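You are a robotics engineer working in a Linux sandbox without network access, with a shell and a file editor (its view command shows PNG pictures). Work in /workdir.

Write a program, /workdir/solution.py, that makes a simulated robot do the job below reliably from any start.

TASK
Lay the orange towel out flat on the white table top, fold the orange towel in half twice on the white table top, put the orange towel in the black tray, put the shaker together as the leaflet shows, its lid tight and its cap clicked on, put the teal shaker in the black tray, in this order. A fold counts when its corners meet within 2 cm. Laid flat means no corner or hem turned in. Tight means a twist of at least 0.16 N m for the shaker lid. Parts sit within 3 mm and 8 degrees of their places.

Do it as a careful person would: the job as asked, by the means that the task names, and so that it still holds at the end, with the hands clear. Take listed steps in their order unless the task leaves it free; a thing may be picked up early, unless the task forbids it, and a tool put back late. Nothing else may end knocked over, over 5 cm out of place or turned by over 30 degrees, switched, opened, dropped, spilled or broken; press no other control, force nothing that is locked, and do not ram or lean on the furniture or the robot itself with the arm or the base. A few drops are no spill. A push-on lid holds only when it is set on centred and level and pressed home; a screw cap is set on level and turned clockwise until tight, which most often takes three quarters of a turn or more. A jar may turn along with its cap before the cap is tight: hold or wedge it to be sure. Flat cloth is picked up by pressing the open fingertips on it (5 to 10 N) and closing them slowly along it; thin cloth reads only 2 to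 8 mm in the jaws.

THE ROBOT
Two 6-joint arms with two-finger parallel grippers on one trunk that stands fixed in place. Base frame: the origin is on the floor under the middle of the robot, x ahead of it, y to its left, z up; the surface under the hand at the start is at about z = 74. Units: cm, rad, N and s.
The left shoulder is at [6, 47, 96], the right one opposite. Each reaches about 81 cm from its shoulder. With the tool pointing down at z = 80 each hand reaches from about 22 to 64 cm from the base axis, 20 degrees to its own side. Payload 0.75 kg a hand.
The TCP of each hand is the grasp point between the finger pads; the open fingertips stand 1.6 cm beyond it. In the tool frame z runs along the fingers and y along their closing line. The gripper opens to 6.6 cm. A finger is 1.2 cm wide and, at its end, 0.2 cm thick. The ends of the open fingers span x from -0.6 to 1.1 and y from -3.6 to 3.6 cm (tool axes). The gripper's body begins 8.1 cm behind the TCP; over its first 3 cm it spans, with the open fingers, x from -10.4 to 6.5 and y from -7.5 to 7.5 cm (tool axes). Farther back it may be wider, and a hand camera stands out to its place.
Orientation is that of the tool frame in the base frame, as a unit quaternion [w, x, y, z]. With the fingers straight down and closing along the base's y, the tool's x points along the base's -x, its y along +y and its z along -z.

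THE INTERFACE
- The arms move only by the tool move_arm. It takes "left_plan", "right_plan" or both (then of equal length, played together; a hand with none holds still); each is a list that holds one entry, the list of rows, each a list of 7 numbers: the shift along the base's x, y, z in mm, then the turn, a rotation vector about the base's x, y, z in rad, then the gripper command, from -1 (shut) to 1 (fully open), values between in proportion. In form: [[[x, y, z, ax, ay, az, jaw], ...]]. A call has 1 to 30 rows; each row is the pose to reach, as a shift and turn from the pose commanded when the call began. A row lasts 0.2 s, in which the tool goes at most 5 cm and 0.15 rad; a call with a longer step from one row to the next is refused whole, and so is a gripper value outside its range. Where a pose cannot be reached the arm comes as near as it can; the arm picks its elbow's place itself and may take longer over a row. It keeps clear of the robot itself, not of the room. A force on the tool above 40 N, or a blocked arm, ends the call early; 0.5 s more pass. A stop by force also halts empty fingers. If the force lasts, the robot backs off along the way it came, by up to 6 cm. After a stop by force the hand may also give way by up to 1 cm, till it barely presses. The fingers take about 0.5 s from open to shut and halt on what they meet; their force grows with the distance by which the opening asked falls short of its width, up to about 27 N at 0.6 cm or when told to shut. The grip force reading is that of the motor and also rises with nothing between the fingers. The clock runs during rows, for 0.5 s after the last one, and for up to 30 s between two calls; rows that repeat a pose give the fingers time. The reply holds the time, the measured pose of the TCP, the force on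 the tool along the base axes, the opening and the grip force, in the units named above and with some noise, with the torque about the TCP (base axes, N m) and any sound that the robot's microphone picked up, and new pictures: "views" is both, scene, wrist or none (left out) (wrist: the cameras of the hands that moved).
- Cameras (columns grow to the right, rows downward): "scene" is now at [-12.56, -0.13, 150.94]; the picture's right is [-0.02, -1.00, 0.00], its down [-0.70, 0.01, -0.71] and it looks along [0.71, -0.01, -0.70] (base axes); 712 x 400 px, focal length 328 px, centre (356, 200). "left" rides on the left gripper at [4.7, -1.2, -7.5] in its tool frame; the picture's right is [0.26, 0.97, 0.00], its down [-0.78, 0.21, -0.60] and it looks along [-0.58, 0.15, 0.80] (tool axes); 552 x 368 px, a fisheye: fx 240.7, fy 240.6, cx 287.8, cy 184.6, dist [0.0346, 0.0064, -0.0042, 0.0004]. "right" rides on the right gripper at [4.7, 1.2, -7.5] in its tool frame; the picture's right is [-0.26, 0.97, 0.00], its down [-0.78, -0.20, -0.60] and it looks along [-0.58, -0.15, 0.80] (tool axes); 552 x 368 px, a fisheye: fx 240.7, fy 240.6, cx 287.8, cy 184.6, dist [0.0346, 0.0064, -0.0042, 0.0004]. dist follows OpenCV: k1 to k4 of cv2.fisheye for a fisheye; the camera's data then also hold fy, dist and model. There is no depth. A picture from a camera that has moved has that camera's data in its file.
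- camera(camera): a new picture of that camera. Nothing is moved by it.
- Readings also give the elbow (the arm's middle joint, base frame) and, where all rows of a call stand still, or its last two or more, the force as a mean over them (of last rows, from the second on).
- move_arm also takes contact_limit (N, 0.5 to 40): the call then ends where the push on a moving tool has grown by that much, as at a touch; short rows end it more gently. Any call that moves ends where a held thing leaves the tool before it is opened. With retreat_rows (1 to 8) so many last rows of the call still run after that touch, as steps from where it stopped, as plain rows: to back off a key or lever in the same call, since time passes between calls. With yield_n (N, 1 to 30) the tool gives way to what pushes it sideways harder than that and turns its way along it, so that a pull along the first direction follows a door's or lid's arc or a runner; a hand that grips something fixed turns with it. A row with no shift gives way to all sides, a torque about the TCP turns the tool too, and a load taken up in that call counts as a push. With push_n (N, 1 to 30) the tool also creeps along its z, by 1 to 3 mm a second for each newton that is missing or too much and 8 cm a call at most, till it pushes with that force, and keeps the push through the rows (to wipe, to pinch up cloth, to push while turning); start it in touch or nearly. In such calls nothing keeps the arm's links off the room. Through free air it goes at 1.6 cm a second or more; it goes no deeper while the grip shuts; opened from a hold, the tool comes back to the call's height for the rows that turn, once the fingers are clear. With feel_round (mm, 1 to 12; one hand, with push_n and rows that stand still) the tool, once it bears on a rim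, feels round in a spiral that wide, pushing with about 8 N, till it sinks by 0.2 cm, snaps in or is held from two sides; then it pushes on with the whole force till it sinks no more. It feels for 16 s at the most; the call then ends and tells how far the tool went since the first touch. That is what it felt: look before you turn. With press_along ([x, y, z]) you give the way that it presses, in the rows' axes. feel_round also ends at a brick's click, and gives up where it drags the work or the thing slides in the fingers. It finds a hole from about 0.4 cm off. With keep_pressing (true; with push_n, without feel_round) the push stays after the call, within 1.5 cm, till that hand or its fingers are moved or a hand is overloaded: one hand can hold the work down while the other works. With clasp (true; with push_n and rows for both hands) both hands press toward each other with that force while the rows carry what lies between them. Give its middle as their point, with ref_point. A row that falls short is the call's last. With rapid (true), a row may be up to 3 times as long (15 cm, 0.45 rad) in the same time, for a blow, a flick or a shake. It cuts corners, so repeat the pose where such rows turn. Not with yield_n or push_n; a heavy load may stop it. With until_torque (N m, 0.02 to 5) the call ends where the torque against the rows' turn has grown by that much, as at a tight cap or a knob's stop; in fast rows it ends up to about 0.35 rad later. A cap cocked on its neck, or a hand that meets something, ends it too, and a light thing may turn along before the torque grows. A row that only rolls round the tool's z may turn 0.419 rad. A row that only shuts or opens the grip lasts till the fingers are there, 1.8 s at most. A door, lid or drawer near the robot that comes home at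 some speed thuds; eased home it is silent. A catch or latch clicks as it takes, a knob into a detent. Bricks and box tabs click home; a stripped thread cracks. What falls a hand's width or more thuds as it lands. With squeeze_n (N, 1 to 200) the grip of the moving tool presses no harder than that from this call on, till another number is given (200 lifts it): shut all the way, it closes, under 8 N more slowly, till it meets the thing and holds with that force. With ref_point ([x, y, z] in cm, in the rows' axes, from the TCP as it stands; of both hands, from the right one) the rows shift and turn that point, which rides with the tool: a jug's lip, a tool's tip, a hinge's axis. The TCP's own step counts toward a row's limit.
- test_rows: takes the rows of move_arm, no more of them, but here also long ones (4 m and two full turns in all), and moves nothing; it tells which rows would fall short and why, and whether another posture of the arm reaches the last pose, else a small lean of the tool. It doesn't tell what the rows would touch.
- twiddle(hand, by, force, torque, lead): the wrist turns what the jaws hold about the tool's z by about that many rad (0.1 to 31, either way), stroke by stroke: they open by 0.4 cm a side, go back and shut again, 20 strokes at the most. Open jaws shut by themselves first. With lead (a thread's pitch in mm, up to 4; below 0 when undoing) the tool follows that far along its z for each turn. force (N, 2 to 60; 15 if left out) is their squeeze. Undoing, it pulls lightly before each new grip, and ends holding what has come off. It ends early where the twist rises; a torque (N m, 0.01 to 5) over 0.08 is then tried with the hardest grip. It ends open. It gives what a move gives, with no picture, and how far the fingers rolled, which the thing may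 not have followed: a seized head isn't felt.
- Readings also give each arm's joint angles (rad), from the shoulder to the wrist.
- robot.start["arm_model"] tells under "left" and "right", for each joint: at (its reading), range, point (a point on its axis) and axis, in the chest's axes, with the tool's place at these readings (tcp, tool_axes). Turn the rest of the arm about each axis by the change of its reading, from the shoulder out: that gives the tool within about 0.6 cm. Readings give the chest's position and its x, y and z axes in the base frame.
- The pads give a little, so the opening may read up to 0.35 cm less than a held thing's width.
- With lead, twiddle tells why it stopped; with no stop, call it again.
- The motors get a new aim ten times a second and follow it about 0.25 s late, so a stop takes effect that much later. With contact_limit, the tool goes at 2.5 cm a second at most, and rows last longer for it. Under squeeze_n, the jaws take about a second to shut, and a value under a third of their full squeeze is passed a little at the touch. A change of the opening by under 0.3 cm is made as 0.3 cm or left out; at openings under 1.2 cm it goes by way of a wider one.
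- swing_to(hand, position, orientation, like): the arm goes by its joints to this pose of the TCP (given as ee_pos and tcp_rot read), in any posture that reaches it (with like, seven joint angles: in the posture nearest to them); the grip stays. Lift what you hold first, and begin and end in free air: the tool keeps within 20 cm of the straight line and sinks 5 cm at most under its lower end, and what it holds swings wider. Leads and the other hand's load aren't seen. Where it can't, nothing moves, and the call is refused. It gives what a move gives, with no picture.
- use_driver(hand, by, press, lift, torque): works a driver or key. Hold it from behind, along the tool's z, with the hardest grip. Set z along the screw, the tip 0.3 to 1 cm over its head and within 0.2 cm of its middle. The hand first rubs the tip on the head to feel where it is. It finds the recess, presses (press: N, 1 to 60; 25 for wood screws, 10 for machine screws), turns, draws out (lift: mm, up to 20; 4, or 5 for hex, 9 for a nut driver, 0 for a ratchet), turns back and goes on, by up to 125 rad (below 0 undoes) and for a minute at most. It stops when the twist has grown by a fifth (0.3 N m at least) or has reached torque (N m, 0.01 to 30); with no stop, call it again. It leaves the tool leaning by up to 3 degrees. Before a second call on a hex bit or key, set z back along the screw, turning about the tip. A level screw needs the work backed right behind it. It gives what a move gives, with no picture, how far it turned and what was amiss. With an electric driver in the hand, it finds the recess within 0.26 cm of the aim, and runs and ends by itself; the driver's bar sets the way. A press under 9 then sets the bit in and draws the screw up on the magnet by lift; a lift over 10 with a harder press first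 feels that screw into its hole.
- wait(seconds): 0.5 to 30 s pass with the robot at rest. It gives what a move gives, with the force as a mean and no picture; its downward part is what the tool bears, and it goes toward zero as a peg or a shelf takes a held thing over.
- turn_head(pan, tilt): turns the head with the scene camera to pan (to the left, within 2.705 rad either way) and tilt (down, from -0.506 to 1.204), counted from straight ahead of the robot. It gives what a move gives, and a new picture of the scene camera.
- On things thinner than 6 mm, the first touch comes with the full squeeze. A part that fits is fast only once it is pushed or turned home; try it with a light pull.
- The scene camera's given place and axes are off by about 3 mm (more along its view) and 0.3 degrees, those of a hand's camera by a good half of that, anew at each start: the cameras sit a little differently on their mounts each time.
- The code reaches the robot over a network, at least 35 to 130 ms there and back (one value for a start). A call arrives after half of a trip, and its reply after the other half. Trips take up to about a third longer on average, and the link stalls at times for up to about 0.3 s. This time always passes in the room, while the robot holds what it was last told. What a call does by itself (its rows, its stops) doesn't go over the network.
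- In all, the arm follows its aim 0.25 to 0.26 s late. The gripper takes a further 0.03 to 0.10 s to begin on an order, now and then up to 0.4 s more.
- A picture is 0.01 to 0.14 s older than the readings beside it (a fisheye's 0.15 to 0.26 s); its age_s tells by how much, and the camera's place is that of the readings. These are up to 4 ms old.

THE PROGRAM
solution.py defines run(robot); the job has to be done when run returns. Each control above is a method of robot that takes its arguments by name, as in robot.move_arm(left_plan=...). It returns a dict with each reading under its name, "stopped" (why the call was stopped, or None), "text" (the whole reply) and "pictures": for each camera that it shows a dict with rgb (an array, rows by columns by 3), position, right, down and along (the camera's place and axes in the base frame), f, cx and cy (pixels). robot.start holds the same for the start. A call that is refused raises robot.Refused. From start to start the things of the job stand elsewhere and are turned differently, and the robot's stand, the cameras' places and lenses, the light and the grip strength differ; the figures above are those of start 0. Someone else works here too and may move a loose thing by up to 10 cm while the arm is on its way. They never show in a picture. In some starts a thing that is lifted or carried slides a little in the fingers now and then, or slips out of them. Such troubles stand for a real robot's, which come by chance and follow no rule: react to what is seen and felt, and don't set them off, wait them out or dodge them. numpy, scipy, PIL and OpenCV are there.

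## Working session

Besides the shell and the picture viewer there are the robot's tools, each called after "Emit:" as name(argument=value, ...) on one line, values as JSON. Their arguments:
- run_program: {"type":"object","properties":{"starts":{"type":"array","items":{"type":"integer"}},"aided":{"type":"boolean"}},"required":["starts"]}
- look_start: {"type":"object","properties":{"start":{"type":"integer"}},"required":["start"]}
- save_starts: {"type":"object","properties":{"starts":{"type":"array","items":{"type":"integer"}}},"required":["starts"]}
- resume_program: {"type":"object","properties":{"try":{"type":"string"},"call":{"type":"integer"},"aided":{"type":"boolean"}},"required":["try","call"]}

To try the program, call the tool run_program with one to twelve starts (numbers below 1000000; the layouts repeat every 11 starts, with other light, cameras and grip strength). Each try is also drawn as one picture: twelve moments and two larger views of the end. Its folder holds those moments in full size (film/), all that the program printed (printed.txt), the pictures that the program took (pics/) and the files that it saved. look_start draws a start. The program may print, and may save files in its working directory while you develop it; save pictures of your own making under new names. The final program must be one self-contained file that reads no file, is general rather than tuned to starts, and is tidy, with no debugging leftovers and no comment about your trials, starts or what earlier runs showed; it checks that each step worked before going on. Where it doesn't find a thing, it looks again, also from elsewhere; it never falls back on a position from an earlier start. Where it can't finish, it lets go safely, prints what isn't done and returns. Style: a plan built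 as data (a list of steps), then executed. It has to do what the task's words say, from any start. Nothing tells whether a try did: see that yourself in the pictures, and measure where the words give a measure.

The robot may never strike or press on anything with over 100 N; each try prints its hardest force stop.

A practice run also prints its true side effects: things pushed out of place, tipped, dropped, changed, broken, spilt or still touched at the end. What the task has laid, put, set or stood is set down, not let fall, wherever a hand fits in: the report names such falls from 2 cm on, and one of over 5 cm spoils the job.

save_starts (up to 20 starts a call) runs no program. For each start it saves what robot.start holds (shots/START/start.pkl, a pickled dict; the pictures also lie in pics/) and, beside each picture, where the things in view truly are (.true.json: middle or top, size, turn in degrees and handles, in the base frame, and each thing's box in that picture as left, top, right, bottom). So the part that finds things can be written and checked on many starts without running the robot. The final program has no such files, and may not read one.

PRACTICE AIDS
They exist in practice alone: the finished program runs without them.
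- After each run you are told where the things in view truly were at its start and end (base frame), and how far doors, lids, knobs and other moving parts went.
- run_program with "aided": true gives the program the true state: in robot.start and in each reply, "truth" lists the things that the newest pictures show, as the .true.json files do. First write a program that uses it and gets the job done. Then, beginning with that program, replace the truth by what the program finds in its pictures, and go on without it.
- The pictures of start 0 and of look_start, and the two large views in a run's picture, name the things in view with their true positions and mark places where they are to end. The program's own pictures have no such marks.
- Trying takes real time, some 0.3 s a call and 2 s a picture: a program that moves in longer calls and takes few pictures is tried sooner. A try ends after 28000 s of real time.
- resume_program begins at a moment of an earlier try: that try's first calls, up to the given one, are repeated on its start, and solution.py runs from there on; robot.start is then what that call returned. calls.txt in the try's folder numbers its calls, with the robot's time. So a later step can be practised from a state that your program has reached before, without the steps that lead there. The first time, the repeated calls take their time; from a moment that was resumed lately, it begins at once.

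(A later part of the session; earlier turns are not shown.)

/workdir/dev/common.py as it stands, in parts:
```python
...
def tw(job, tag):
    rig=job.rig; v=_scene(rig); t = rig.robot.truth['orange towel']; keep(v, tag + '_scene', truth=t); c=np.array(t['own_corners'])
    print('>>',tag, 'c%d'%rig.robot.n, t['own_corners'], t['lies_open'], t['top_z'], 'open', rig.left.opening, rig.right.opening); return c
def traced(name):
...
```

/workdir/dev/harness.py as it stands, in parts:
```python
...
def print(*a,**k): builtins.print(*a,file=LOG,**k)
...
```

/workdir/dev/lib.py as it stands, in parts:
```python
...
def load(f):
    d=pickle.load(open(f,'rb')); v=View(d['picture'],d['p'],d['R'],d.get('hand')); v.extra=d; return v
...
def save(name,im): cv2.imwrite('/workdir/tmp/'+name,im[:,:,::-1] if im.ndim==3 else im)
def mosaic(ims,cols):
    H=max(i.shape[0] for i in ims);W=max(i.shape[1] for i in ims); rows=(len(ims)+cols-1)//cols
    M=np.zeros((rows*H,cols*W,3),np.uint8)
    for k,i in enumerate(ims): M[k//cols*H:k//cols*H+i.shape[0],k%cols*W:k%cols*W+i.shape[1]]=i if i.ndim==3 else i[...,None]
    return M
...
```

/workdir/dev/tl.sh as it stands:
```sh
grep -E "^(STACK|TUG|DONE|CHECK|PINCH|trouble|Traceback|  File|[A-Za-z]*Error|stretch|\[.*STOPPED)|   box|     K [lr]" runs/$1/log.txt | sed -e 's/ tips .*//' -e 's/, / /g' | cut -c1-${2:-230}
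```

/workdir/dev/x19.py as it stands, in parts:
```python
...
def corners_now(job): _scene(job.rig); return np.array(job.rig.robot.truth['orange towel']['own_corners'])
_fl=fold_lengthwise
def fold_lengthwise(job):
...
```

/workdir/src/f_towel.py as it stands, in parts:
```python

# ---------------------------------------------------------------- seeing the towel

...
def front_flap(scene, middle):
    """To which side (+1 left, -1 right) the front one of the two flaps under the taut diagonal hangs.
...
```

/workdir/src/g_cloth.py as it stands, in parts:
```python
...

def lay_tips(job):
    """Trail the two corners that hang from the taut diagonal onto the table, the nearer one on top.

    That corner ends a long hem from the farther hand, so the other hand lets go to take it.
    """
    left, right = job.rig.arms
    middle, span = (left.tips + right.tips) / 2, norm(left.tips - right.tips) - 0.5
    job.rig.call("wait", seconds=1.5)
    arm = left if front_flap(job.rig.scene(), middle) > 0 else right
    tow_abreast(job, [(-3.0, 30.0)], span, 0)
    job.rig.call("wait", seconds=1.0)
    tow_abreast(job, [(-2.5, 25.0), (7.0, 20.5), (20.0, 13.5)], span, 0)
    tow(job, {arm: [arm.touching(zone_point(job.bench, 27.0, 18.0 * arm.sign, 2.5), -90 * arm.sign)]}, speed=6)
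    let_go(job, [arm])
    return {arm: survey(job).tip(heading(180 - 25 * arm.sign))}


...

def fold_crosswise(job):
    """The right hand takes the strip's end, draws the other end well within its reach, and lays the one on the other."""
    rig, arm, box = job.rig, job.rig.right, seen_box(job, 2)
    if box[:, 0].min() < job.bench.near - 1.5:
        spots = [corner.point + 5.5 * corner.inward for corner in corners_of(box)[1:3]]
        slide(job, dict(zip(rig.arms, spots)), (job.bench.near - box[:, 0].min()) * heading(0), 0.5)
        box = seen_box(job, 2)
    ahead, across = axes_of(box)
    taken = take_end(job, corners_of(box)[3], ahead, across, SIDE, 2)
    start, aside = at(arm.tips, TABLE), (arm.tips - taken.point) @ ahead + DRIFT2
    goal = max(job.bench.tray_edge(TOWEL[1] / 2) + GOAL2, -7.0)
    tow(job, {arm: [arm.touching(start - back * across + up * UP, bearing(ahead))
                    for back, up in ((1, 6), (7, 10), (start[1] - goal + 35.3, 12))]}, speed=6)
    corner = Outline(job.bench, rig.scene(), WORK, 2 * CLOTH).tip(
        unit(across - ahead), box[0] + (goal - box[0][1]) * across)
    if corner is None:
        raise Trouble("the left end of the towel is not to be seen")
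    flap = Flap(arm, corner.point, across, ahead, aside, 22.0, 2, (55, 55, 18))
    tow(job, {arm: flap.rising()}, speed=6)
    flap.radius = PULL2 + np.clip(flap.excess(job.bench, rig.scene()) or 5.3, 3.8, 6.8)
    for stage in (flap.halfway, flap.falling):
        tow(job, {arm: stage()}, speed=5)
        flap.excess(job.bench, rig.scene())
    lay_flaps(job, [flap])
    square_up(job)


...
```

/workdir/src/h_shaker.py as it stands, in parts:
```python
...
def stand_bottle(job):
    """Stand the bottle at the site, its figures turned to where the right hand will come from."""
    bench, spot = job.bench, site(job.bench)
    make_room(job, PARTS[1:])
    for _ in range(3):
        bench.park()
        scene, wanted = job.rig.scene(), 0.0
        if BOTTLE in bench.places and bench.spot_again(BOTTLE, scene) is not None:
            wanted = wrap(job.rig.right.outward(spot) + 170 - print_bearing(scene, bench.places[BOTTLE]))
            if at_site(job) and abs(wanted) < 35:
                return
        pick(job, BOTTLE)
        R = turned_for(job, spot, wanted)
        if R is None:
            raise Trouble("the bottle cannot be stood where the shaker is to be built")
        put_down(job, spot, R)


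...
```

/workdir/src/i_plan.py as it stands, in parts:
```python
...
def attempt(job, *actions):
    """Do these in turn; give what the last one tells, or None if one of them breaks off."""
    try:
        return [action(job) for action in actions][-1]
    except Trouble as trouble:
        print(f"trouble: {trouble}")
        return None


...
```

```bash
cd /workdir && for s in 34 35 36 37 38 39 40 41 42 43 44 45; do echo "== $s: $(grep -E "^CHECK (spread|fold|stow_t|make)|^trouble" runs/056_start$s/log.txt | sed -e 's/CHECK //' -e 's/ c[0-9]* / /' -e 's/trouble: /!/' -e 's/make_room/mr/' -e 's/fold_lengthwise/F1/' -e 's/fold_crosswise/F2/' -e 's/spread/S/' -e 's/False/-/' -e 's/True/+/' -e 's/ open//' -e 's/the towel//' | cut -c1-40 | head -22 | tr '\n' ';')"; done
```

```text
== 34: mr + t226;S - t396 0.88;S + t458 1.0;!'s corners cannot be looked at;S - t508 0.52;mr + t508;S - t572 0.49;S - t752 0.96;S - t814 0.98;S + t877 1.0;!'s corners cannot be looked at;S - t926 0.51;mr + t926;S - t987 0.99;S - t1064 1.0;S - t1131 0.99;S - t1296 0.96;!not all layers of  came to hand;F1 - t1320 gaps [28.09 28.61];mr + t1320;!not all layers of  came to hand;F1 - t1345 gaps [28.39 28.61];
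== 35: mr + t264;S - t439 0.88;S - t612 0.9;S + t677 1.0;F1 - t750 gaps [1.14 2.02];S - t760 0.5;mr + t760;S - t838 0.58;S - t1008 0.81;S + t1069 1.0;F1 + t1154 gaps [1.36 1.46];F2 + t1263 gaps [0.2  0.22 0.36 0.81 1. ;! does not lie folded in four;! does not lie folded in four;mr + t1335;!a corner of  cannot be got at;F1 - t1335 gaps [0.2  0.73];mr + t1335;!a corner of  cannot be got at;F1 - t1335 gaps [0.2  0.73];mr + t1335;!a corner of  cannot be got at;
== 36: mr - t248;mr - t281;mr - t314;mr - t345;mr - t380;mr - t411;mr + t442;S - t601 0.96;S + t663 0.98;F1 + t734 gaps [1.24 1.61];F2 + t833 gaps [0.45 0.91 1.21 2.55 2.58;! does not lie folded in four;! does not lie folded in four;mr + t899;S - t1121 0.75;S - t1286 0.5;!a corner of  cannot be got at;F1 - t1322 gaps [23.58 25.05];mr + t1322;!a corner of  cannot be got at;F1 - t1332 gaps [23.58 25.05];mr + t1332;
== 37: mr + t285;S + t461 0.98;! slipped from the fingers;S - t512 0.51;mr + t512;S - t576 0.54;S - t744 0.95;S + t806 1.0;!'s corners cannot be looked at;S - t855 0.52;mr + t855;S - t922 0.52;!no opposite corners of  came to hand;S - t1314 0.97;!not all layers of  came to hand;F1 - t1340 gaps [28.64 28.9 ];mr + t1340;!not all layers of  came to hand;F1 - t1370 gaps [28.6  28.64];mr + t1370;! does not lie folded in four;! does not lie folded in four;
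== 38: !the ring slipped from the fingers;mr + t263;S - t442 0.82;S + t506 1.0;F1 + t581 gaps [0.81 1.46];F2 + t657 gaps [0.71 1.08 1.75 1.99 2.22;! does not lie folded in four;! does not lie folded in four;mr + t725;S - t1010 0.91;S - t1073 0.88;S - t1137 0.87;S + t1202 0.99;F1 + t1283 gaps [0.54 1.32];F2 + t1421 gaps [0.2  0.32 0.51 1.   1.2;! does not lie folded in four;! does not lie folded in four;mr + t1489;
== 39: mr + t237;S + t422 0.99;! slipped from the fingers;S - t469 0.53;mr + t469;!the hands do not hold a long hem;S - t712 0.96;S + t775 1.0;!'s corners cannot be looked at;S - t825 0.51;mr + t825;S - t890 0.98;S - t1056 0.54;S - t1227 0.49;!'s corners are not to be made out;S - t1227 0.49;mr + t1227;!'s corners are not to be made out;S - t1227 0.49;mr + t1227;!'s corners are not to be made out;S - t1227 0.49;
== 40: mr + t236;S - t407 0.95;S + t471 1.0;F1 + t546 gaps [0.3  1.08];F2 + t620 gaps [0.22 0.91 1.   1.78 1.84;! does not lie folded in four;! does not lie folded in four;mr + t686;!no opposite corners of  came to hand;S - t1150 1.0;F1 + t1226 gaps [1.33 1.39];F2 + t1327 gaps [0.32 0.82 0.94 1.04 1.1;! does not lie folded in four;! does not lie folded in four;mr + t1393;!a corner of  cannot be got at;! does not lie folded in four;mr + t1393;!a corner of  cannot be got at;! does not lie folded in four;mr + t1393;
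== 41: mr + t243;S - t428 0.87;S + t492 1.0;F1 + t559 gaps [0.22 1.55];F2 + t634 gaps [0.14 0.92 1.   2.12 2.25;! does not lie folded in four;! does not lie folded in four;mr + t702;!no opposite corners of  came to hand;S - t1074 0.7;S - t1326 0.55;!a corner of  was missed;F1 - t1378 gaps [21.01 23.25];mr + t1378;!a corner of  was missed;! does not lie folded in four;mr + t1428;!a corner of  was missed;! does not lie folded in four;mr + t1477;!the bottle could not be picked up;!the hand cannot get at the ball;
== 42: !the bottle slipped from the fingers;mr + t304;S - t485 0.9;S - t549 0.92;S - t613 0.93;S + t678 1.0;!'s corners cannot be looked at;S - t728 0.52;mr + t728;S - t798 0.57;S - t1037 0.51;S - t1283 0.76;!a corner of  cannot be got at;F1 - t1311 gaps [18.05 22.48];mr + t1311;!a corner of  cannot be got at;F1 - t1311 gaps [18.05 22.48];mr + t1311;!a corner of  cannot be got at;F1 - t1311 gaps [18.05 22.48];mr + t1311;!a corner of  cannot be got at;
== 43: mr + t267;S - t472 0.8;S + t536 1.0;F1 + t610 gaps [0.85 1.12];F2 + t708 gaps [0.42 0.63 0.85 0.95 1.03;! does not lie folded in four;! does not lie folded in four;mr + t782;! slipped from the fingers;S - t1249 0.89;!'s corners are not to be made out;S - t1249 0.89;mr + t1249;!'s corners are not to be made out;S - t1249 0.89;mr + t1249;!'s corners are not to be made out;S - t1249 0.89;mr + t1249;!'s corners are not to be made out;S - t1249 0.89;mr + t1249;
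== 44: mr + t229;S - t401 0.91;S + t465 1.0;F1 + t550 gaps [0.32 0.98];F2 + t683 gaps [0.2  0.3  0.58 0.71 0.78;! does not lie folded in four;! does not lie folded in four;mr + t749;!the hands do not hold a long hem;S - t1220 0.7;!'s corners are not to be made out;S - t1220 0.7;mr + t1220;!'s corners are not to be made out;S - t1220 0.7;mr + t1220;!'s corners are not to be made out;S - t1220 0.7;mr + t1220;!'s corners are not to be made out;S - t1220 0.7;mr + t1220;
== 45: mr + t230;S - t399 0.91;S + t463 0.99;!'s corners cannot be looked at;S - t512 0.51;mr + t512;S - t582 0.93;S - t645 1.0;S - t710 0.99;S + t877 0.98;F1 + t950 gaps [0.64 1.4 ];F2 + t1062 gaps [0.4  0.41 0.5  0.67 0.9;! does not lie folded in four;! does not lie folded in four;mr + t1128;S - t1353 0.53;! does not lie folded in four;! does not lie folded in four;mr + t1395;! does not lie folded in four;! does not lie folded in four;mr + t1441;
```

```bash
cd /workdir && for s in 34 35 37 39 42 45; do echo "== $s"; grep -E "^CHECK (spread|fold)|^trouble|^PINCH|^stretch" runs/056_start$s/log.txt | sed -e 's/CHECK //' -e 's/ c[0-9]* / /' -e 's/trouble: /!/' -e "s/[(),']//g" -e 's/stretch -> \([0-9]*\).*/~\1/' -e 's/PINCH //' | awk '/^fold|^!/{f=1} f{print}' | head -16 | cut -c1-100 | sed -e 's/ \[[^]]*\] / /g' | tr '\n' ';'; echo; done; grep -B12 "slipped from the fingers" runs/056_start37/log.txt | cut -c1-220 | head -14;  grep -B8 "slipped from the fingers" runs/056_start39/log.txt | cut -c1-220 | head -10
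```

```text
== 34
!the towels corners cannot be looked at;spread False t508 open 0.52;[l 1 0.0 0 3.6 0.32 r 1 0.0 0 3.6 0.19];~44;spread False t572 open 0.49;[r 1 0.0 0 np.float645.5 0.32];[l 1 0.0 0 np.float645.5 0.38];~52;[l 1 0.0 0 np.float645.5 0.38];~39;spread False t752 open 0.96;[l 1 8.0 18 3.6 0.35 r 1 8.0 3 3.6 0.35];~41;spread False t814 open 0.98;[l 1 8.0 0 3.6 0.42 r 1 8.0 0 3.6 0.29];~42;
== 35
fold_lengthwise False t750 gaps [1.14 2.02];spread False t760 open 0.5;[l 1 0.0 0 3.6 0.46 r 1 0.0 0 3.6 0.0];[r 1 0.0 0 3.6 0.29];~42;spread False t838 open 0.58;[r 1 0.0 0 np.float645.5 0.49];[l 1 0.0 0 np.float645.5 0.7];~51;[r 1 0.0 0 np.float645.5 0.4];~42;spread False t1008 open 0.81;[l 1 8.0 0 3.6 0.23 r 1 4.0 6 3.6 0.25];~41;spread True t1069 open 1.0;[l 1 8.0 24 3.6 0.34 r 1 8.0 18 3.6 0.27];
== 37
!the towel slipped from the fingers;spread False t512 open 0.51;[l 1 0.0 0 3.6 0.52 r 1 0.0 0 3.6 0.26];~44;spread False t576 open 0.54;[r 1 0.0 0 np.float645.5 0.41];[l 1 0.0 0 np.float645.5 0.35];~52;[r 1 0.0 0 np.float645.5 0.41];~39;spread False t744 open 0.95;[l 1 8.0 14 3.6 0.38 r 1 8.0 14 3.6 0.14];~41;spread True t806 open 1.0;[l 1 8.0 0 3.6 0.26 r 1 4.0 24 3.6 0.26];!the towels corners cannot be looked at;
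== 39
!the towel slipped from the fingers;spread False t469 open 0.53;[l 1 0.0 0 3.6 0.26 r 1 0.0 0 3.6 0.32];~52;!the hands do not hold a long hem;[l 1 0.0 0 np.float645.5 0.35];[r 1 0.0 0 np.float645.5 0.38];~52;[l 1 0.0 0 np.float645.5 0.42];~41;spread False t712 open 0.96;[l 1 8.0 0 3.6 0.32 r 1 8.0 0 3.6 0.32];~41;spread True t775 open 1.0;[l 1 8.0 14 3.6 0.22 r 1 8.0 24 3.6 0.26];!the towels corners cannot be looked at;
== 42
!the bottle slipped from the fingers;[r 1 0.0 36 np.float645.5 0.67];[l 1 0.0 0 np.float645.5 0.37];~52;[r 1 0.0 0 np.float645.5 0.37];~41;spread False t485 open 0.9;[l 1 8.0 0 3.6 0.35 r 1 8.0 0 3.6 0.42];~40;spread False t549 open 0.92;[l 1 8.0 0 3.6 0.34 r 1 8.0 0 3.6 0.38];~42;spread False t613 open 0.93;[l 1 8.0 0 3.6 0.26 r 1 8.0 0 3.6 0.3];~42;spread True t678 open 1.0;
== 45
!the towels corners cannot be looked at;spread False t512 open 0.51;[l 1 0.0 0 3.6 0.73 r 1 0.0 0 3.6 0.43];~43;spread False t582 open 0.93;[l 1 8.0 6 3.6 0.44 r 1 8.0 0 3.6 0.29];~41;spread False t645 open 1.0;[l 1 4.0 0 3.6 0.39 r 1 8.0 0 3.6 0.36];~42;spread False t710 open 0.99;[r 1 0.0 0 np.float645.5 0.34];[l 1 0.0 0 np.float645.5 0.42];~52;[l 1 0.0 0 np.float645.5 0.35];~41;
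     K r [ 30.4  -20.13] radius 9.50 excess 3.97 tips [ 44.99 -17.34  83.7 ] [[28.9, 23.8, 74.4], [30.2, -20.6, 74.3], [45.0, -16.7, 84.2], [43.8, 24.6, 84.2]]
     K l [29.1  23.65] radius 12.87 excess 1.19 tips [34.95 22.98 83.78] [[28.8, 23.8, 74.4], [30.2, -20.6, 74.3], [36.2, -16.5, 84.2], [34.7, 24.2, 84.3]]
     K r [ 30.4  -20.19] radius 12.62 excess 0.00 tips [ 36.46 -17.15  83.61] [[28.8, 23.8, 74.4], [30.2, -20.6, 74.3], [36.2, -16.5, 84.2], [34.7, 24.2, 84.3]]
     K l [28.96 23.76] radius 13.40 excess 1.17 tips [34.52 23.11 84.07] [[28.8, 23.8, 74.4], [30.2, -20.6, 74.3], [36.1, -16.8, 84.0], [34.3, 24.4, 84.5]]
     K r [ 30.4  -20.11] radius 12.62 excess -0.30 tips [ 36.31 -17.29  83.37] [[28.8, 23.8, 74.4], [30.2, -20.6, 74.3], [36.1, -16.8, 84.0], [34.3, 24.4, 84.5]]
     K l [29.03 23.72] radius 13.40 excess 1.37 tips [34.36 23.58 83.8 ] [[28.8, 23.8, 74.4], [30.2, -20.6, 74.3], [36.2, -16.6, 84.1], [34.1, 24.8, 84.3]]
     K r [ 30.4  -20.07] radius 12.62 excess 0.28 tips [ 36.42 -17.18  83.5 ] [[28.8, 23.8, 74.4], [30.2, -20.6, 74.3], [36.2, -16.6, 84.1], [34.1, 24.9, 84.3]]
     K l [29.   23.74] radius 13.40 excess 1.28 tips [34.41 23.36 83.92] [[28.8, 23.8, 74.4], [30.2, -20.6, 74.3], [36.3, -16.6, 84.0], [34.2, 24.6, 84.3]]
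     K r [ 30.4  -20.04] radius 12.62 excess 0.12 tips [ 36.47 -17.15  83.38] [[28.8, 23.8, 74.4], [30.2, -20.6, 74.3], [36.3, -16.6, 84.0], [34.2, 24.6, 84.3]]
     K l [29.01 23.83] radius 13.40 excess 1.04 tips [34.5  23.22 83.87] [[28.8, 23.8, 74.4], [30.2, -20.6, 74.3], [36.2, -16.6, 84.0], [34.3, 24.5, 84.4]]
     K r [ 30.4  -20.12] radius 12.62 excess 0.13 tips [ 36.35 -17.13  83.35] [[28.8, 23.8, 74.4], [30.2, -20.6, 74.3], [36.2, -16.6, 84.0], [34.3, 24.5, 84.4]]
   [276] move_arm: left hand out of reach, approached as far as the arm can: row 11 (row 11: the arm would meet the robot's body; short by 0.4 cm and 0.017 rad)
trouble: the towel slipped from the fingers
done: lay the towel out flat
PINCH [('l', 1, [55.4, 17.9], 8.0, 12, 3.6, 0.22), ('r', 1, [54.7, -24.0], 8.0, 0, 3.6, 0.29)]
>> pinch_up c223 [[28.6, 19.5, 74.3], [27.7, -25.1, 74.4], [55.0, -25.6, 76.8], [56.2, 17.7, 77.5]] 0.98 77.8 open 0.22 0.29
     K l [28.8  19.45] radius 9.50 excess 3.30 tips [43.12 18.3  83.82] [[28.5, 19.5, 74.3], [27.8, -25.1, 74.4], [42.2, -24.1, 83.7], [43.0, 18.5, 84.8]]
     K r [ 27.35 -25.31] radius 9.50 excess 4.25 tips [ 42.24 -22.19  83.7 ] [[28.5, 19.5, 74.3], [27.8, -25.1, 74.4], [42.2, -24.1, 83.7], [43.0, 18.5, 84.8]]
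     K l [28.6  19.27] radius 11.88 excess 0.07 tips [35.28 18.65 82.98] [[28.3, 19.5, 74.3], [27.8, -25.1, 74.4], [33.2, -24.2, 83.8], [35.0, 19.0, 83.9]]
     K r [ 27.85 -25.21] radius 12.87 excess -0.00 tips [ 33.25 -22.21  83.83] [[28.3, 19.5, 74.3], [27.8, -25.1, 74.4], [33.2, -24.2, 83.8], [35.0, 19.0, 83.9]]
   [231] move_arm: right hand out of reach, approached as far as the arm can: row 10 (row 10: the arm would meet the robot's body; short by 0.4 cm and 0.0 rad)
trouble: the towel slipped from the fingers
```

```bash
cd /workdir && sed -n 162,300p src/b_rig.py; cat > tmp/e1.py <<'E'
import sys,re,glob; sys.path.insert(0,'dev')
from lib import *
ims=[]
for s,want in ((39,('0.54','0.49')),(42,('0.51',)),(36,('0.75','0.5')),(41,('0.55',)),(45,('0.53',))):
    fs=[f for f in sorted(glob.glob('runs/056_start%d/v/*_scene.pkl'%s)) if re.search('(pinch_up|trail|stretch|lay_tips|spread)_scene',f)]
    seq=[(f,f.split('/')[-1][4:-10]) for f in fs]
    done=set()
    for i,(f,t) in enumerate(seq):
        if t=='spread' and i>6 and seq[i-3][1]=='lay_tips':
            o=str(load(f).extra['truth']['lies_open'])
            if o in want and o not in done:
                done.add(o)
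                for g,tt in seq[i-4:i-2]+seq[i-1:i+1]:
                    im=load(g).rgb[:330,180:530].copy(); cv2.putText(im,'%d %s %s'%(s,tt,o),(3,14),0,0.5,(0,255,0),1); ims.append(cv2.resize(im,None,fx=0.5,fy=0.5,interpolation=cv2.INTER_AREA) if 0 else im[::1,::1])
save('a.png',cv2.resize(mosaic(ims,8),None,fx=0.6,fy=0.6,interpolation=cv2.INTER_AREA))
E
python3 tmp/e1.py
```

```text
class Rig:
    """The robot, moved in calibrated coordinates."""

    def __init__(self, robot):
        self.robot = robot
        self.left, self.right = Arm("left", robot.start), Arm("right", robot.start)
        self.arms = (self.left, self.right)
        self.scene_shift, self.scene_turn = np.zeros(3), np.eye(3)
        self.reply = robot.start
        self.heard = ""

    def other(self, arm):
        return self.right if arm is self.left else self.left

    def call(self, name, **arguments):
        try:
            self.reply = getattr(self.robot, name)(**arguments)
        except self.robot.Refused as refusal:
            raise Trouble(f"{name} was refused: {refusal}")
        for arm in self.arms:
            arm.read(self.reply)
        self.heard += str(self.reply.get("heard") or "")
        return self.reply

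    def send(self, commands, free=True, **options):
        """Play joint commands, {arm: (aims, jaws)}; tell whether all rows ran."""
        count = max(len(aims) for aims, _ in commands.values())
        for first in range(0, count, 30):
            steps = range(first, min(first + 30, count))
            parts = {arm: ([aims[min(k, len(aims) - 1)] for k in steps],
                           [jaws[min(k, len(jaws) - 1)] for k in steps])
                     for arm, (aims, jaws) in commands.items()}
            plans = {arm.side + "_plan": [arm.rows(*part)] for arm, part in parts.items()}
            reply = self.call("move_arm", **plans, **options)
            stopped = reply["stopped"] or "robot's body" in reply["text"]
            for arm, (aims, jaws) in parts.items():
                arm.aim = arm.q + arm.sag(arm.q) if stopped else aims[-1]
                arm.jaw = jaws[-1]
            if stopped:
                return False
        for arm in commands:
            if free:
                arm.loosen()
        return True

    def follow(self, routes, speed=12.0, opening=None, hold=1, free=True, **options):
        """Move the hands together, each through its list of (position, axes)."""
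        routes = {arm: arm.route(poses) for arm, poses in routes.items()}
        count = max(rows_needed(poses, speed) for poses in routes.values())
        for _ in range(4):
            commands = {}
            for arm, poses in routes.items():
                jaw = arm.jaw if opening is None else jaw_for(opening)
                path = [(p, R, jaw) for p, R in glide(poses, count)]
                path += path[-1:] * hold
                commands[arm] = (arm.aims(path), [jaw] * len(path))
            if all(self.steps_fit(arm, aims) for arm, (aims, _) in commands.items()):
                break
            count = int(count * 1.4) + 1
        return self.send(commands, free, **options)

    @staticmethod
    def steps_fit(arm, aims):
        poses = [arm.kin.forward(aim) for aim in [arm.aim] + aims]
        return all(norm(b[0] - a[0]) < 4.8 and norm(logm(b[1] @ a[1].T)) < 0.145
                   for a, b in zip(poses, poses[1:]))

    def move(self, arm, p=None, R=None, **options):
        pose = (arm.p if p is None else p, arm.R if R is None else R)
        return self.follow({arm: [pose]}, **options)

    def settle(self, arm, p, R, within=0.08, **options):
        """Move there and correct until the readings agree."""
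        for _ in range(4):
            if not self.move(arm, p, R, **options):
                return False
            if norm(arm.p - p) < within and norm(logm(arm.R @ R.T)) < 0.012:
                break
        return True

    def creep(self, arm, p, R):
        """A short, exact step: each joint keeps the lead that it needed on the step before."""
        goal = arm.solve(p, R, arm.q)
        if goal is None:
            raise Trouble(f"the {arm.side} hand cannot reach {np.round(p)}")
        lack, lead = goal - arm.q, arm.aim - arm.q - arm.sag(arm.q)
        way = np.sign(lack) * (abs(lack) > 0.0007)
        lead = np.where(way == 0, 0.7 * lead, way * np.clip(way * lead, 0.7 * arm.BAND, 1.4 * arm.BAND))
        return self.steer(arm, goal + arm.sag(goal) + lead, 2 + int(2 * norm(p - arm.p)))

    def sink(self, arm, p, R, lag=0.45):
        """Creep straight down to a pose; tell whether nothing held the hand up."""
        for z in np.linspace(arm.p[2], p[2], 2 + int(abs(arm.p[2] - p[2]) / 0.7))[1:]:
            if not self.creep(arm, at(p, z), R) or arm.p[2] > z + lag:
                return False
        if norm(arm.p - p) > 0.15:
            self.creep(arm, p, R)
        return norm(arm.p - p) < 0.35

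    def swing(self, arm, p, R):
        """Go there by the joints, which may take the wrist through its straight position."""
        q = arm.solve(p, R)
        if q is None:
            raise Trouble(f"the {arm.side} hand cannot reach {np.round(p)}")
        aim, like = q + arm.sag(q), np.zeros(7)
        like[arm.kin.used] = aim
        p, R, _ = arm.kin.forward(aim)
        self.call("swing_to", hand=arm.side, position=p.tolist(), like=like.tolist(),
                  orientation=np.roll(Rotation.from_matrix(R).as_quat(), 1).tolist())
        arm.aim = aim
        arm.loosen()

    def steer(self, arm, aim, rows, **options):
        """Change the joint command evenly, over so many rows."""
        aims = list(np.linspace(arm.aim, aim, rows + 1)[1:]) + [aim]
        return self.send({arm: (aims, [arm.jaw] * len(aims))}, free=False, **options)

    def grip(self, arms, opening, rows=1, **options):
        """Change only the opening, over so many rows."""
        commands = {}
        for arm in arms:
            jaws = np.linspace(arm.jaw, jaw_for(opening), rows + 1)[1:]
            commands[arm] = ([arm.aim] * (rows + 2), list(jaws))
        return self.send(commands, free=False, **options)

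    def picture(self, camera):
        return self.robot.camera(camera=camera)["pictures"][camera]

    def look(self, arm):
        return arm.view(self.picture(arm.side))

    def scene(self, picture=None):
        picture = picture or self.picture("scene")
        return View(picture, picture["position"] + self.scene_shift,
                    self.scene_turn @ camera_axes(picture))


# ---------------------------------------------------------------- calibration
```

View /workdir/tmp/a.png

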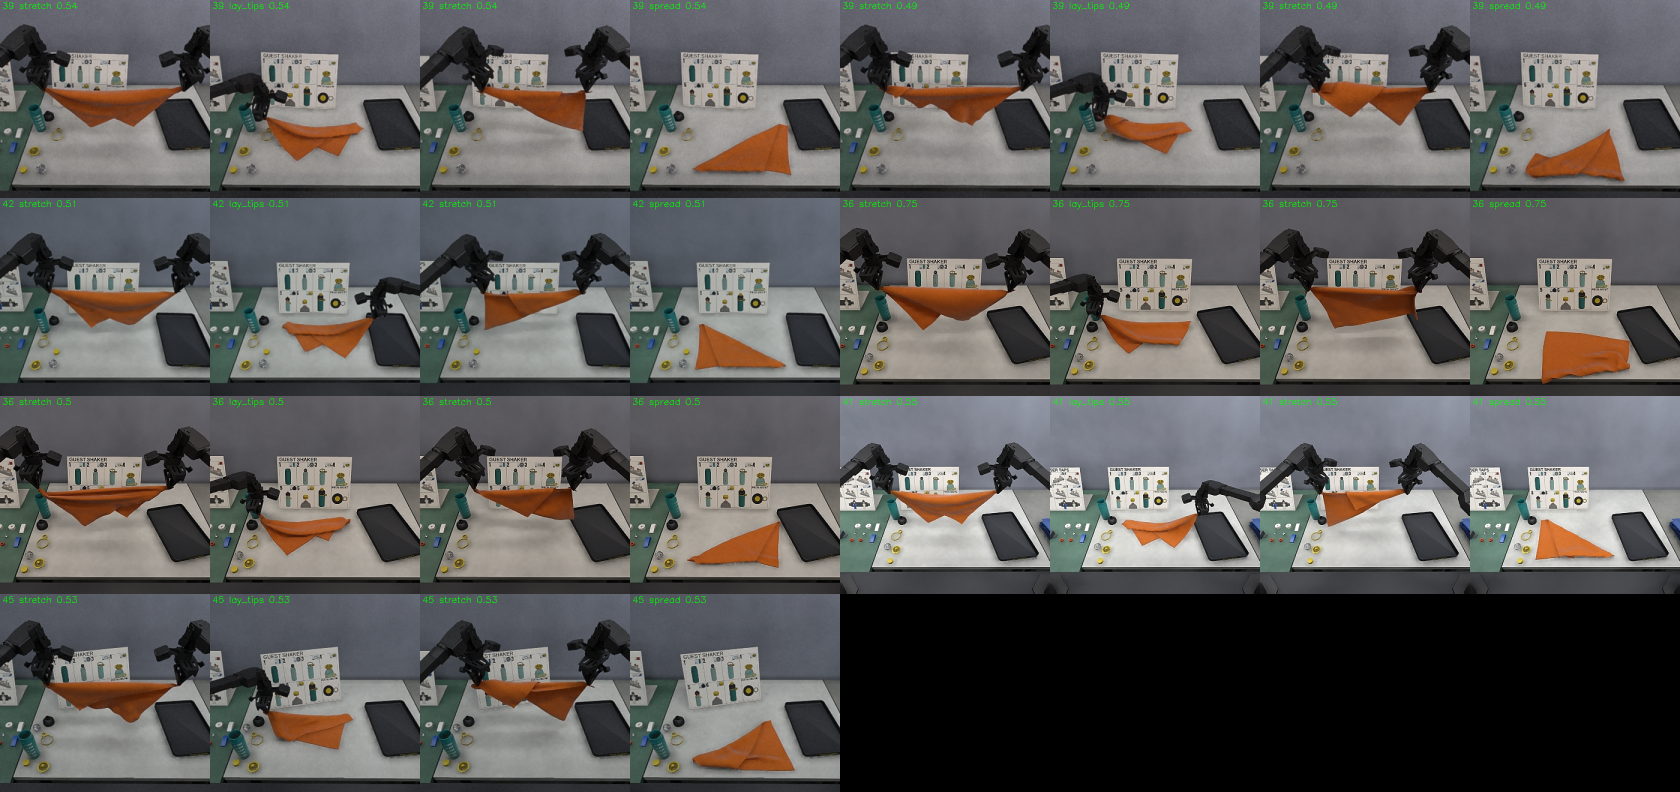

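```bash
cd /workdir && cat > tmp/e2.py <<'E'
import sys,re,glob; sys.path.insert(0,'dev')
from lib import *
out=[]
for d in sorted(glob.glob('runs/056_start*')+glob.glob('runs/04[6-9]_start*')):
    fs=sorted(glob.glob(d+'/v/*.pkl')); tag=lambda f:f.split('/')[-1][4:-4]
    for i,f in enumerate(fs):
        if tag(f)!='lay_tips_scene': continue
        j=max(k for k in range(i) if tag(fs[k])=='stretch_scene'); nxt=[g for g in fs[i:] if tag(g)=='spread_scene']
        if not nxt: continue
        c=np.array(load(fs[j]).extra['truth']['own_corners']); o=np.argsort(c[:,2]); low=c[o[:2]]; hi=c[o[2:]]; low=low[np.argsort(-low[:,1])]
        sc=[g for g in fs[j:i] if tag(g).startswith('scene_c')][0]; mid=hi.mean(0)+[0,0,0]
        ff=front_flap(load(sc),mid); res=load(nxt[0]).extra['truth']['lies_open']
        c2=np.array(load(f).extra['truth']['own_corners'])
        out.append((sc,mid,ff,res,low-mid))
        print(d[5:8],d[-2:],ff,'%.2f'%res,(low-mid).round(0).astype(int).tolist(),'BAD' if res<0.72 else '',end=' | ')
pickle.dump(out,open('tmp/ff.pkl','wb'))
E
python3 tmp/e2.py
```

```text
Traceback (most recent call last):
  File "/workdir/tmp/e2.py", line 10, in <module>
    c=np.array(load(fs[j]).extra['truth']['own_corners']); o=np.argsort(c[:,2]); low=c[o[:2]]; hi=c[o[2:]]; low=low[np.argsort(-low[:,1])]
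               ~~~~~~~~~~~~~~~~~^^^^^^^^^
KeyError: 'truth'
```

```bash
cd /workdir && sed -i "s/glob.glob('runs\/056_start\*')+glob.glob('runs\/04\[6-9\]_start\*')/glob.glob('runs\/056_start*')+glob.glob('runs\/04[6-9]_start*')+glob.glob('runs\/05[0-5]_start*')/; s/        c=np.array(load(fs\[j\])/        if 'truth' not in load(fs[j]).extra: continue\n        c=np.array(load(fs[j])/" tmp/e2.py && python3 tmp/e2.py
```

```text
048 22 1 0.58 [[1, 10, -21], [0, -8, -21]] BAD | 048 22 -1 0.91 [[-3, 10, -20], [4, -10, -21]]  | 048 22 1 0.97 [[2, 10, -23], [1, -10, -22]]  | 048 23 -1 0.85 [[1, 10, -19], [0, -7, -19]]  | 048 23 1 0.97 [[-8, 13, -14], [0, -8, -20]]  | 048 23 -1 0.98 [[0, 10, -22], [0, -10, -22]]  | 048 24 -1 0.97 [[0, 9, -23], [0, -11, -23]]  | 048 24 -1 0.68 [[1, 10, -23], [0, -11, -23]] BAD | 048 24 -1 0.68 [[-3, 14, -11], [-1, -10, -23]] BAD | 048 25 -1 0.89 [[1, 10, -22], [-1, -9, -22]]  | 048 25 1 0.66 [[3, 9, -18], [-1, -15, -8]] BAD | 048 25 -1 0.92 [[-1, 11, -23], [1, -10, -22]]  | 048 25 -1 0.97 [[0, 9, -22], [-1, -10, -22]]  | 048 26 -1 0.90 [[2, 9, -21], [0, -10, -21]]  | 048 26 1 0.64 [[1, 7, -18], [1, -16, -10]] BAD | 048 26 1 0.91 [[-1, 8, -19], [-1, -14, -12]]  | 048 26 -1 0.60 [[-1, 15, -12], [0, -7, -19]] BAD | 048 26 1 0.89 [[2, 11, -21], [-1, -6, -19]]  | 048 27 -1 0.95 [[2, 10, -22], [0, -9, -23]]  | 048 27 -1 0.95 [[0, 9, -22], [-1, -10, -22]]  | 048 27 1 0.97 [[-1, 14, -17], [-1, -8, -20]]  | 048 27 1 0.71 [[0, 12, -16], [-2, -14, -8]] BAD | 048 28 1 0.55 [[1, 10, -22], [3, -9, -21]] BAD | 048 28 1 0.78 [[-1, 7, -20], [-1, -16, -12]]  | 048 28 1 0.78 [[-1, 3, -14], [-1, -10, -20]]  | 048 28 -1 0.87 [[-1, 15, -17], [1, -8, -20]]  | 048 28 -1 0.96 [[-1, 10, -22], [1, -10, -22]]  | 048 29 -1 0.94 [[0, 10, -23], [0, -9, -23]]  | 048 29 1 0.92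 [[0, 10, -23], [-1, -9, -22]]  | 048 29 1 0.96 [[1, 11, -22], [2, -10, -22]]  | 048 30 -1 0.97 [[2, 9, -22], [-2, -7, -19]]  | 048 30 1 0.98 [[-1, 11, -21], [2, -9, -22]]  | 048 30 1 0.82 [[0, 7, -20], [-3, -15, -11]]  | 048 31 -1 0.88 [[1, 9, -21], [0, -6, -18]]  | 048 31 -1 0.98 [[-2, 10, -22], [0, -11, -22]]  | 048 32 -1 0.96 [[1, 9, -22], [-1, -10, -22]]  | 048 32 1 0.96 [[0, 12, -16], [-1, -9, -20]]  | 048 32 1 0.96 [[-2, 10, -22], [0, -11, -23]]  | 048 32 1 0.87 [[0, 13, -18], [0, -9, -22]]  | 048 33 1 0.57 [[0, 9, -23], [2, -10, -22]] BAD | 048 33 -1 0.97 [[-1, 11, -22], [1, -11, -22]]  | 048 33 1 0.44 [[0, 9, -18], [1, -18, -10]] BAD | 048 33 -1 0.94 [[4, 11, -22], [1, -8, -23]]  | 050 22 1 0.98 [[1, 10, -22], [0, -10, -23]]  | 050 23 -1 0.90 [[1, 10, -21], [-1, -9, -21]]  | 050 24 1 0.61 [[1, 9, -22], [0, -10, -22]] BAD | 050 24 -1 0.76 [[0, 10, -22], [4, -11, -21]]  | 050 25 -1 0.91 [[0, 10, -21], [-1, -7, -19]]  | 050 25 -1 0.60 [[-1, 16, -11], [2, -11, -22]] BAD | 050 25 -1 0.89 [[2, 10, -22], [1, -10, -22]]  | 050 26 -1 0.89 [[0, 30, -2], [-1, 2, -14]]  | 050 26 1 0.89 [[0, 8, -18], [-1, -14, -15]]  | 050 27 -1 0.88 [[0, 9, -22], [0, -6, -19]]  | 050 27 1 0.98 [[-1, 10, -21], [0, -6, -20]]  | 050 28 1 0.70 [[-2, 10, -21], [-4, -2, -9]] BAD | 050 28 -1 0.99 [[1, 11, -17], [-1, -14, -6]]  | 050 28 -1 0.99 [[1, 11, -21], [2, -8, -22]]  | 050 29 -1 0.98 [[3, 10, -22], [1, -9, -23]]  | 050 29 1 0.95 [[-3, 15, -11], [-1, -10, -22]]  | 050 30 -1 0.90 [[2, 10, -22], [1, -8, -21]]  | 050 31 -1 0.95 [[0, 9, -20], [0, -6, -18]]  | 050 32 -1 0.82 [[0, 10, -22], [0, -8, -21]]  | 050 33 -1 0.90 [[2, 9, -21], [-2, -5, -16]]  | 050 33 1 0.98 [[1, 10, -23], [-1, -11, -23]]  | 053 22 -1 0.88 [[-2, 8, -21], [1, -9, -21]]  | 053 22 1 0.97 [[0, 10, -21], [0, -10, -21]]  | 053 23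 1 0.58 [[0, 10, -23], [0, -10, -23]] BAD | 053 23 -1 0.96 [[1, 11, -23], [1, -10, -22]]  | 053 23 -1 0.96 [[0, 10, -21], [3, -9, -22]]  | 053 24 -1 0.86 [[2, 9, -22], [-2, -8, -20]]  | 053 25 -1 0.89 [[1, 10, -22], [1, -10, -24]]  | 053 25 -1 0.88 [[0, 3, -15], [0, -12, -20]]  | 053 26 -1 0.96 [[1, 10, -20], [0, -9, -21]]  | 053 27 1 0.55 [[1, 10, -21], [1, -9, -22]] BAD | 053 27 1 0.80 [[1, 9, -20], [2, -15, -12]]  | 053 28 -1 0.98 [[1, 8, -23], [0, -12, -24]]  | 053 29 -1 0.93 [[1, 11, -21], [-2, -5, -19]]  | 053 30 -1 0.92 [[1, 10, -22], [1, -8, -22]]  | 053 32 -1 0.96 [[2, 10, -22], [1, -10, -24]]  | 053 33 1 0.60 [[1, 9, -22], [-1, -10, -22]] BAD | 053 33 -1 0.93 [[-2, 8, -18], [-2, -14, -14]]  | 056 34 -1 0.88 [[1, 11, -22], [-1, -8, -22]]  | 056 34 1 0.96 [[0, 10, -21], [0, -10, -22]]  | 056 34 1 0.96 [[2, 9, -22], [1, -10, -23]]  | 056 35 -1 0.88 [[0, 10, -21], [-2, -8, -20]]  | 056 35 1 0.90 [[-2, 13, -16], [1, -8, -22]]  | 056 35 -1 0.81 [[3, 16, -8], [3, -8, -18]]  | 056 36 -1 0.96 [[0, 9, -22], [-1, -10, -22]]  | 056 36 -1 0.75 [[-4, 10, -20], [2, -9, -20]]  | 056 36 -1 0.50 [[-2, 9, -21], [0, -11, -17]] BAD | 056 37 -1 0.98 [[2, 10, -21], [0, -10, -22]]  | 056 37 -1 0.95 [[-1, 9, -22], [0, -9, -21]]  | 056 37 -1 0.97 [[-1, 8, -22], [-3, -12, -18]]  | 056 38 -1 0.82 [[2, 10, -23], [0, -8, -21]]  | 056 38 -1 0.91 [[0, 10, -24], [-1, -10, -24]]  | 056 39 -1 0.99 [[3, 9, -23], [1, -10, -23]]  | 056 39 1 0.96 [[0, 12, -21], [1, -9, -23]]  | 056 39 -1 0.54 [[1, 10, -23], [1, -10, -22]] BAD | 056 39 -1 0.49 [[4, 18, -11], [2, -6, -20]] BAD | 056 40 -1 0.95 [[0, 10, -22], [0, -10, -21]]  | 056 40 -1 1.00 [[-1, 10, -22], [2, -10, -22]]  | 056 41 -1 0.87 [[1, 8, -21], [0, -10, -21]]  | 056 41 1 0.70 [[3, 9, -18], [3, -15, -11]] BAD | 056 41 1 0.55 [[1, 10, -23], [-2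, -10, -22]] BAD | 056 42 -1 0.90 [[0, 10, -23], [-1, -10, -23]]  | 056 42 1 0.51 [[-2, 11, -21], [2, -10, -22]] BAD | 056 42 -1 0.76 [[1, -34, -13], [4, -49, -4]]  | 056 43 1 0.80 [[1, 9, -22], [-4, -4, -13]]  | 056 43 -1 0.89 [[-1, 11, -19], [-1, -10, -22]]  | 056 44 -1 0.91 [[0, 10, -21], [2, -7, -19]]  | 056 44 1 0.70 [[0, 11, -18], [-1, -15, -6]] BAD | 056 44 -1 0.70 [[0, 14, -16], [-1, -5, -17]] BAD | 056 45 -1 0.91 [[0, 10, -22], [1, -8, -21]]  | 056 45 1 0.98 [[-3, 10, -22], [0, -8, -21]]  | 056 45 -1 0.53 [[-2, 17, -12], [0, -7, -21]] BAD | 
```

```bash
cd /workdir && cat src/e_parts.py; grep -E "^>> make_room|^CHECK make|^trouble" runs/056_start36/log.txt | head -8 | cut -c1-260
```

```text
# ---------------------------------------------------------------- picking and placing parts

def grip_pose(part, foot, R):
    """Where the TCP is when the fingertips hold the part standing at `foot`."""
    across = 0.0 if part is LID else PAD          # the lid is to turn about the tool's own axis
    middle = foot + (part.tips + 0.4) * UP - R @ [across, 0.0, TIP - 0.4]
    return middle + max(0.0, foot[2] + part.tips - lowest_tip(middle, R, 0.0)) * UP


def gape(part):
    return min(part.width + (1.6 if part is STRAINER else 2.4), FULL_OPENING)


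def grip_axes(bench, part, foot):
    """The most upright tool that reaches the part and leaves the hand room, or None."""
    arm = bench.rig.left
    outward = arm.outward(foot)
    yaws = outward + np.arange(-80, 81, 10)
    if part is RING:              # the fingers close on it clear of its eye
        yaws = bench.eye + np.r_[np.arange(-40, 41, 10), np.arange(140, 221, 10)]
    options = []
    for lean in range(0, 34, 3):
        for yaw in yaws:
            R = tool(yaw, lean, outward)
            p = grip_pose(part, foot, R)
            if abs(wrap(yaw - outward)) < (100 if lean == 0 or part is RING else 25) and all(
                    arm.reaches(p + up * UP, R, 0.6) for up in (0, 6)):
                room = min(bench.hand_room(p + up * UP, R, FULL_OPENING, but=(part,)) for up in (0, 4))
                if room > 0.7:
                    options.append((min(room, 2.0) - 0.004 * abs(wrap(yaw - outward)), R))
        if options:
            return max(options, key=lambda option: option[0])[1]
    return None


def holds(arm, part):
    return part.width - 0.7 < arm.opening < part.width + 0.4


def approach(bench, part):
    """Bring the open hand just over the part, following it if it has moved; give the grip pose."""
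    rig, arm = bench.rig, bench.rig.left
    foot, stage, R = bench.places[part], 0, None
    for _ in range(8):
        if stage < 2:
            R = grip_axes(bench, part, foot)
        if R is None:
            raise Trouble(f"the hand cannot get at the {part.name}")
        p = grip_pose(part, foot, R)
        over = (part.height - part.tips + (3.5 if stage == 0 else 0.7)) * UP
        if stage == 0:
            bench.go(arm, p + over, R, opening=FULL_OPENING)
        else:
            rig.settle(arm, p + over, R, within=0.15)
        seen = bench.spot_again(part, rig.look(arm))
        if seen is None:
            return None
        shift, foot = norm(seen - foot), seen
        if stage and shift < 0.5:
            return grip_pose(part, foot, R), R
        stage = 0 if shift > 2.0 else stage + 1
    return None


def pick(job, part):
    """Take a part off the table with the left hand and lift it a little."""
    rig, bench, arm = job.rig, job.bench, job.rig.left
    for _ in range(5):
        find_loose(job)
        if part not in bench.places:
            raise Trouble(f"the {part.name} is not to be found")
        pose = approach(bench, part)
        if pose is None:
            del bench.places[part]
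            continue
        p, R = pose
        rig.move(arm, at(p, arm.p[2]), R, opening=gape(part))
        if rig.sink(arm, p, R):
            rig.grip([arm], 0.0, rows=3, squeeze_n=200)
            held = arm.R.T @ (bench.places[part] - arm.p), arm.R.T
            if holds(arm, part) and rig.move(arm, arm.p + 1.5 * UP, speed=5) and holds(arm, part):
                del bench.places[part]
                job.held = (part, *held)
                return
        rig.grip([arm], FULL_OPENING, rows=3)
        rig.move(arm, p + (part.height - part.tips + 4) * UP, R)
    raise Trouble(f"the {part.name} could not be picked up")


def carry(job, p, R, speed=10.0):
    """Take the held part to a pose of the hand, no higher than the things in between ask."""
    rig, bench, arm = job.rig, job.bench, job.rig.left
    part, foot, axes = job.held
    rim = foot + part.extent * Part.CIRCLE[::4] @ axes.T
    for height in np.arange(max(arm.p[2], p[2]), 112, 1.0):
        ends = [(at(arm.p, height), arm.R), (at(p, height), R)]
        if all(min(bench.hand_room(*pose, part.width), bench.room(pose[0] + rim @ pose[1].T).min()) > 0.9
               for pose in glide(ends, 30)[1:-2]):
            break
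    if not rig.follow({arm: ends + [(p, R)]}, speed=speed) or not holds(arm, part):
        raise Trouble(f"the {part.name} slipped from the fingers")


def put_down(job, spot, R):
    """Stand the held part on the table."""
    rig, bench, arm = job.rig, job.bench, job.rig.left
    part, foot, _ = job.held
    p = spot - R @ foot
    carry(job, p + 1.5 * UP, R)
    rig.move(arm, p - 0.25 * UP, R, speed=2, free=False)
    rig.steer(arm, arm.bearing_down(-2.0), 3)
    job.held = None
    bench.places[part] = spot
    for opening in (gape(part), part.width + 0.6, part.width + 0.4):
        rig.grip([arm], opening, rows=4)
        rig.move(arm, p + (part.height - part.tips + 1.0) * UP, R, speed=5)
        rig.move(arm, arm.p + 2.5 * UP, R, opening=FULL_OPENING, hold=2)
        if arm.opening > FULL_OPENING - 1.0:
            break
        rig.move(arm, p + 0.2 * UP, R, speed=3, free=False)       # the part is caught on the fingers
    if bench.spot_again(part, rig.look(arm)) is None:
        del bench.places[part]


def turned_for(job, spot, wanted=0.0):
    """The held part's tool, turned about the upright so as to reach the spot with room, or None.

    It turns by `wanted` if it can.
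    """
    bench, arm = job.bench, job.rig.left
    part, foot, _ = job.held
    swing = wrap(arm.outward(spot) - arm.outward(arm.p))
    options = []
    for extra in range(-90, 91, 15):
        R = turn(UP, swing + extra) @ arm.R
        p = spot - R @ foot
        if -R[:, 0] @ heading(arm.outward(spot)) > -0.5 and all(arm.reaches(p + up * UP, R, 0.3) for up in (0, 7)):
            options.append((min(bench.hand_room(p, R, FULL_OPENING), 2.0) - 0.004 * abs(swing + extra - wanted), R))
    return max(options, key=lambda option: option[0], default=(0, None))[1]


def parking(bench, part, leaving=()):
    """Free spots beside the towel's stretch, the best first: the bottle's far out, the others' clear of the bottle."""
    points = bench.grid.points[bench.inset > part.extent + 1.2]
    reach = np.linalg.norm((points - bench.rig.left.kin.shoulder)[..., :2], axis=-1)
    room = bench.room(points, but=(part, *leaving)) - part.extent
    beside = bench.off_zone(points) - part.extent
    cost = 30 * np.maximum(3.0 - beside, 0) + 60 * np.maximum(1.0 - room, 0)
    if part is BOTTLE:
        cost += 3 * np.maximum(9.0 - beside, 0) + np.maximum(2.5 - room, 0) ** 2 - 0.1 * points[:, 0]
        cost += 1000 * (reach > 57.0)
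    else:
        cost += np.maximum(4.0 - room, 0) ** 2 + 0.3 * np.maximum(6.0 - beside, 0) + 0.08 * abs(points[:, 0] - 31)
        cost += 1000 * (reach > 55.0) + np.maximum(reach + part.extent - 50.0, 0)
        if BOTTLE in bench.places:
            cost += 10 * np.maximum(12.5 - np.linalg.norm(points - bench.places[BOTTLE], axis=-1), 0)
        if BOTTLE in in_the_way(bench, PARTS):
            kept = parking(bench, BOTTLE, in_the_way(bench, PARTS))[0]
            cost += 20 * np.maximum(part.extent + BOTTLE.radius + 1.5 - np.linalg.norm(points - kept, axis=-1), 0)
    return points[np.argsort(cost)]


def in_the_way(bench, parts, share=1.0):
    """Those of the parts that lack this share of the distance which they are to keep from the towel's stretch."""
    return [part for part, foot in bench.places.items()
            if part in parts and bench.off_zone(foot) < part.radius + share * (7.0 if part is BOTTLE else 2.3)]


def find_loose(job):
    """Look around until all loose parts are found."""
    for _ in range(3):
        missing = [part for part in job.loose() if part not in job.bench.places]
        if missing:
            job.bench.find_parts(job.bench.look_around(), missing)


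def make_room(job, parts=PARTS):
    """Stand these parts clear of the stretch that the towel needs, the bottle as late as may be."""
    bench, parts = job.bench, list(parts)
    find_loose(job)
    while in_the_way(bench, parts):
        part = min(in_the_way(bench, parts),
                   key=lambda p: (grip_axes(bench, p, bench.places[p]) is None, p is BOTTLE, -p.extent))
        parts.remove(part)
        pick(job, part)
        set_aside(job)
        find_loose(job)


def set_aside(job):
    for spot in parking(job.bench, job.held[0])[:3000:25]:
        R = turned_for(job, spot)
        if R is not None:
            return put_down(job, spot, R)
    raise Trouble(f"there is no place for the {job.held[0].name}")
>> make_room c143 shaker [59.2 29.4] z74.0 y-92 t0 L [28.46 36.   79.06] 6.61 R [ 25.29 -55.04 104.26] F [-0.7, 1.3, -5.6]
CHECK make_room False c143 t248
>> make_room c166 shaker [59.4 29.6] z74.0 y-31 t0 L [59.37 30.05 92.58] 6.55 R [ 25.29 -55.04 104.26] F [-19.0, 5.1, -4.2]
CHECK make_room False c166 t281
>> make_room c190 shaker [58.9 29.4] z74.0 y-32 t0 L [59.08 30.   93.31] 6.61 R [ 25.29 -55.04 104.26] F [-17.7, 5.2, -4.5]
CHECK make_room False c190 t314
>> make_room c213 shaker [59.4 29.5] z74.0 y15 t0 L [59.65 29.87 93.54] 6.61 R [ 25.29 -55.04 104.26] F [-18.0, 5.8, -5.2]
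CHECK make_room False c213 t345
```

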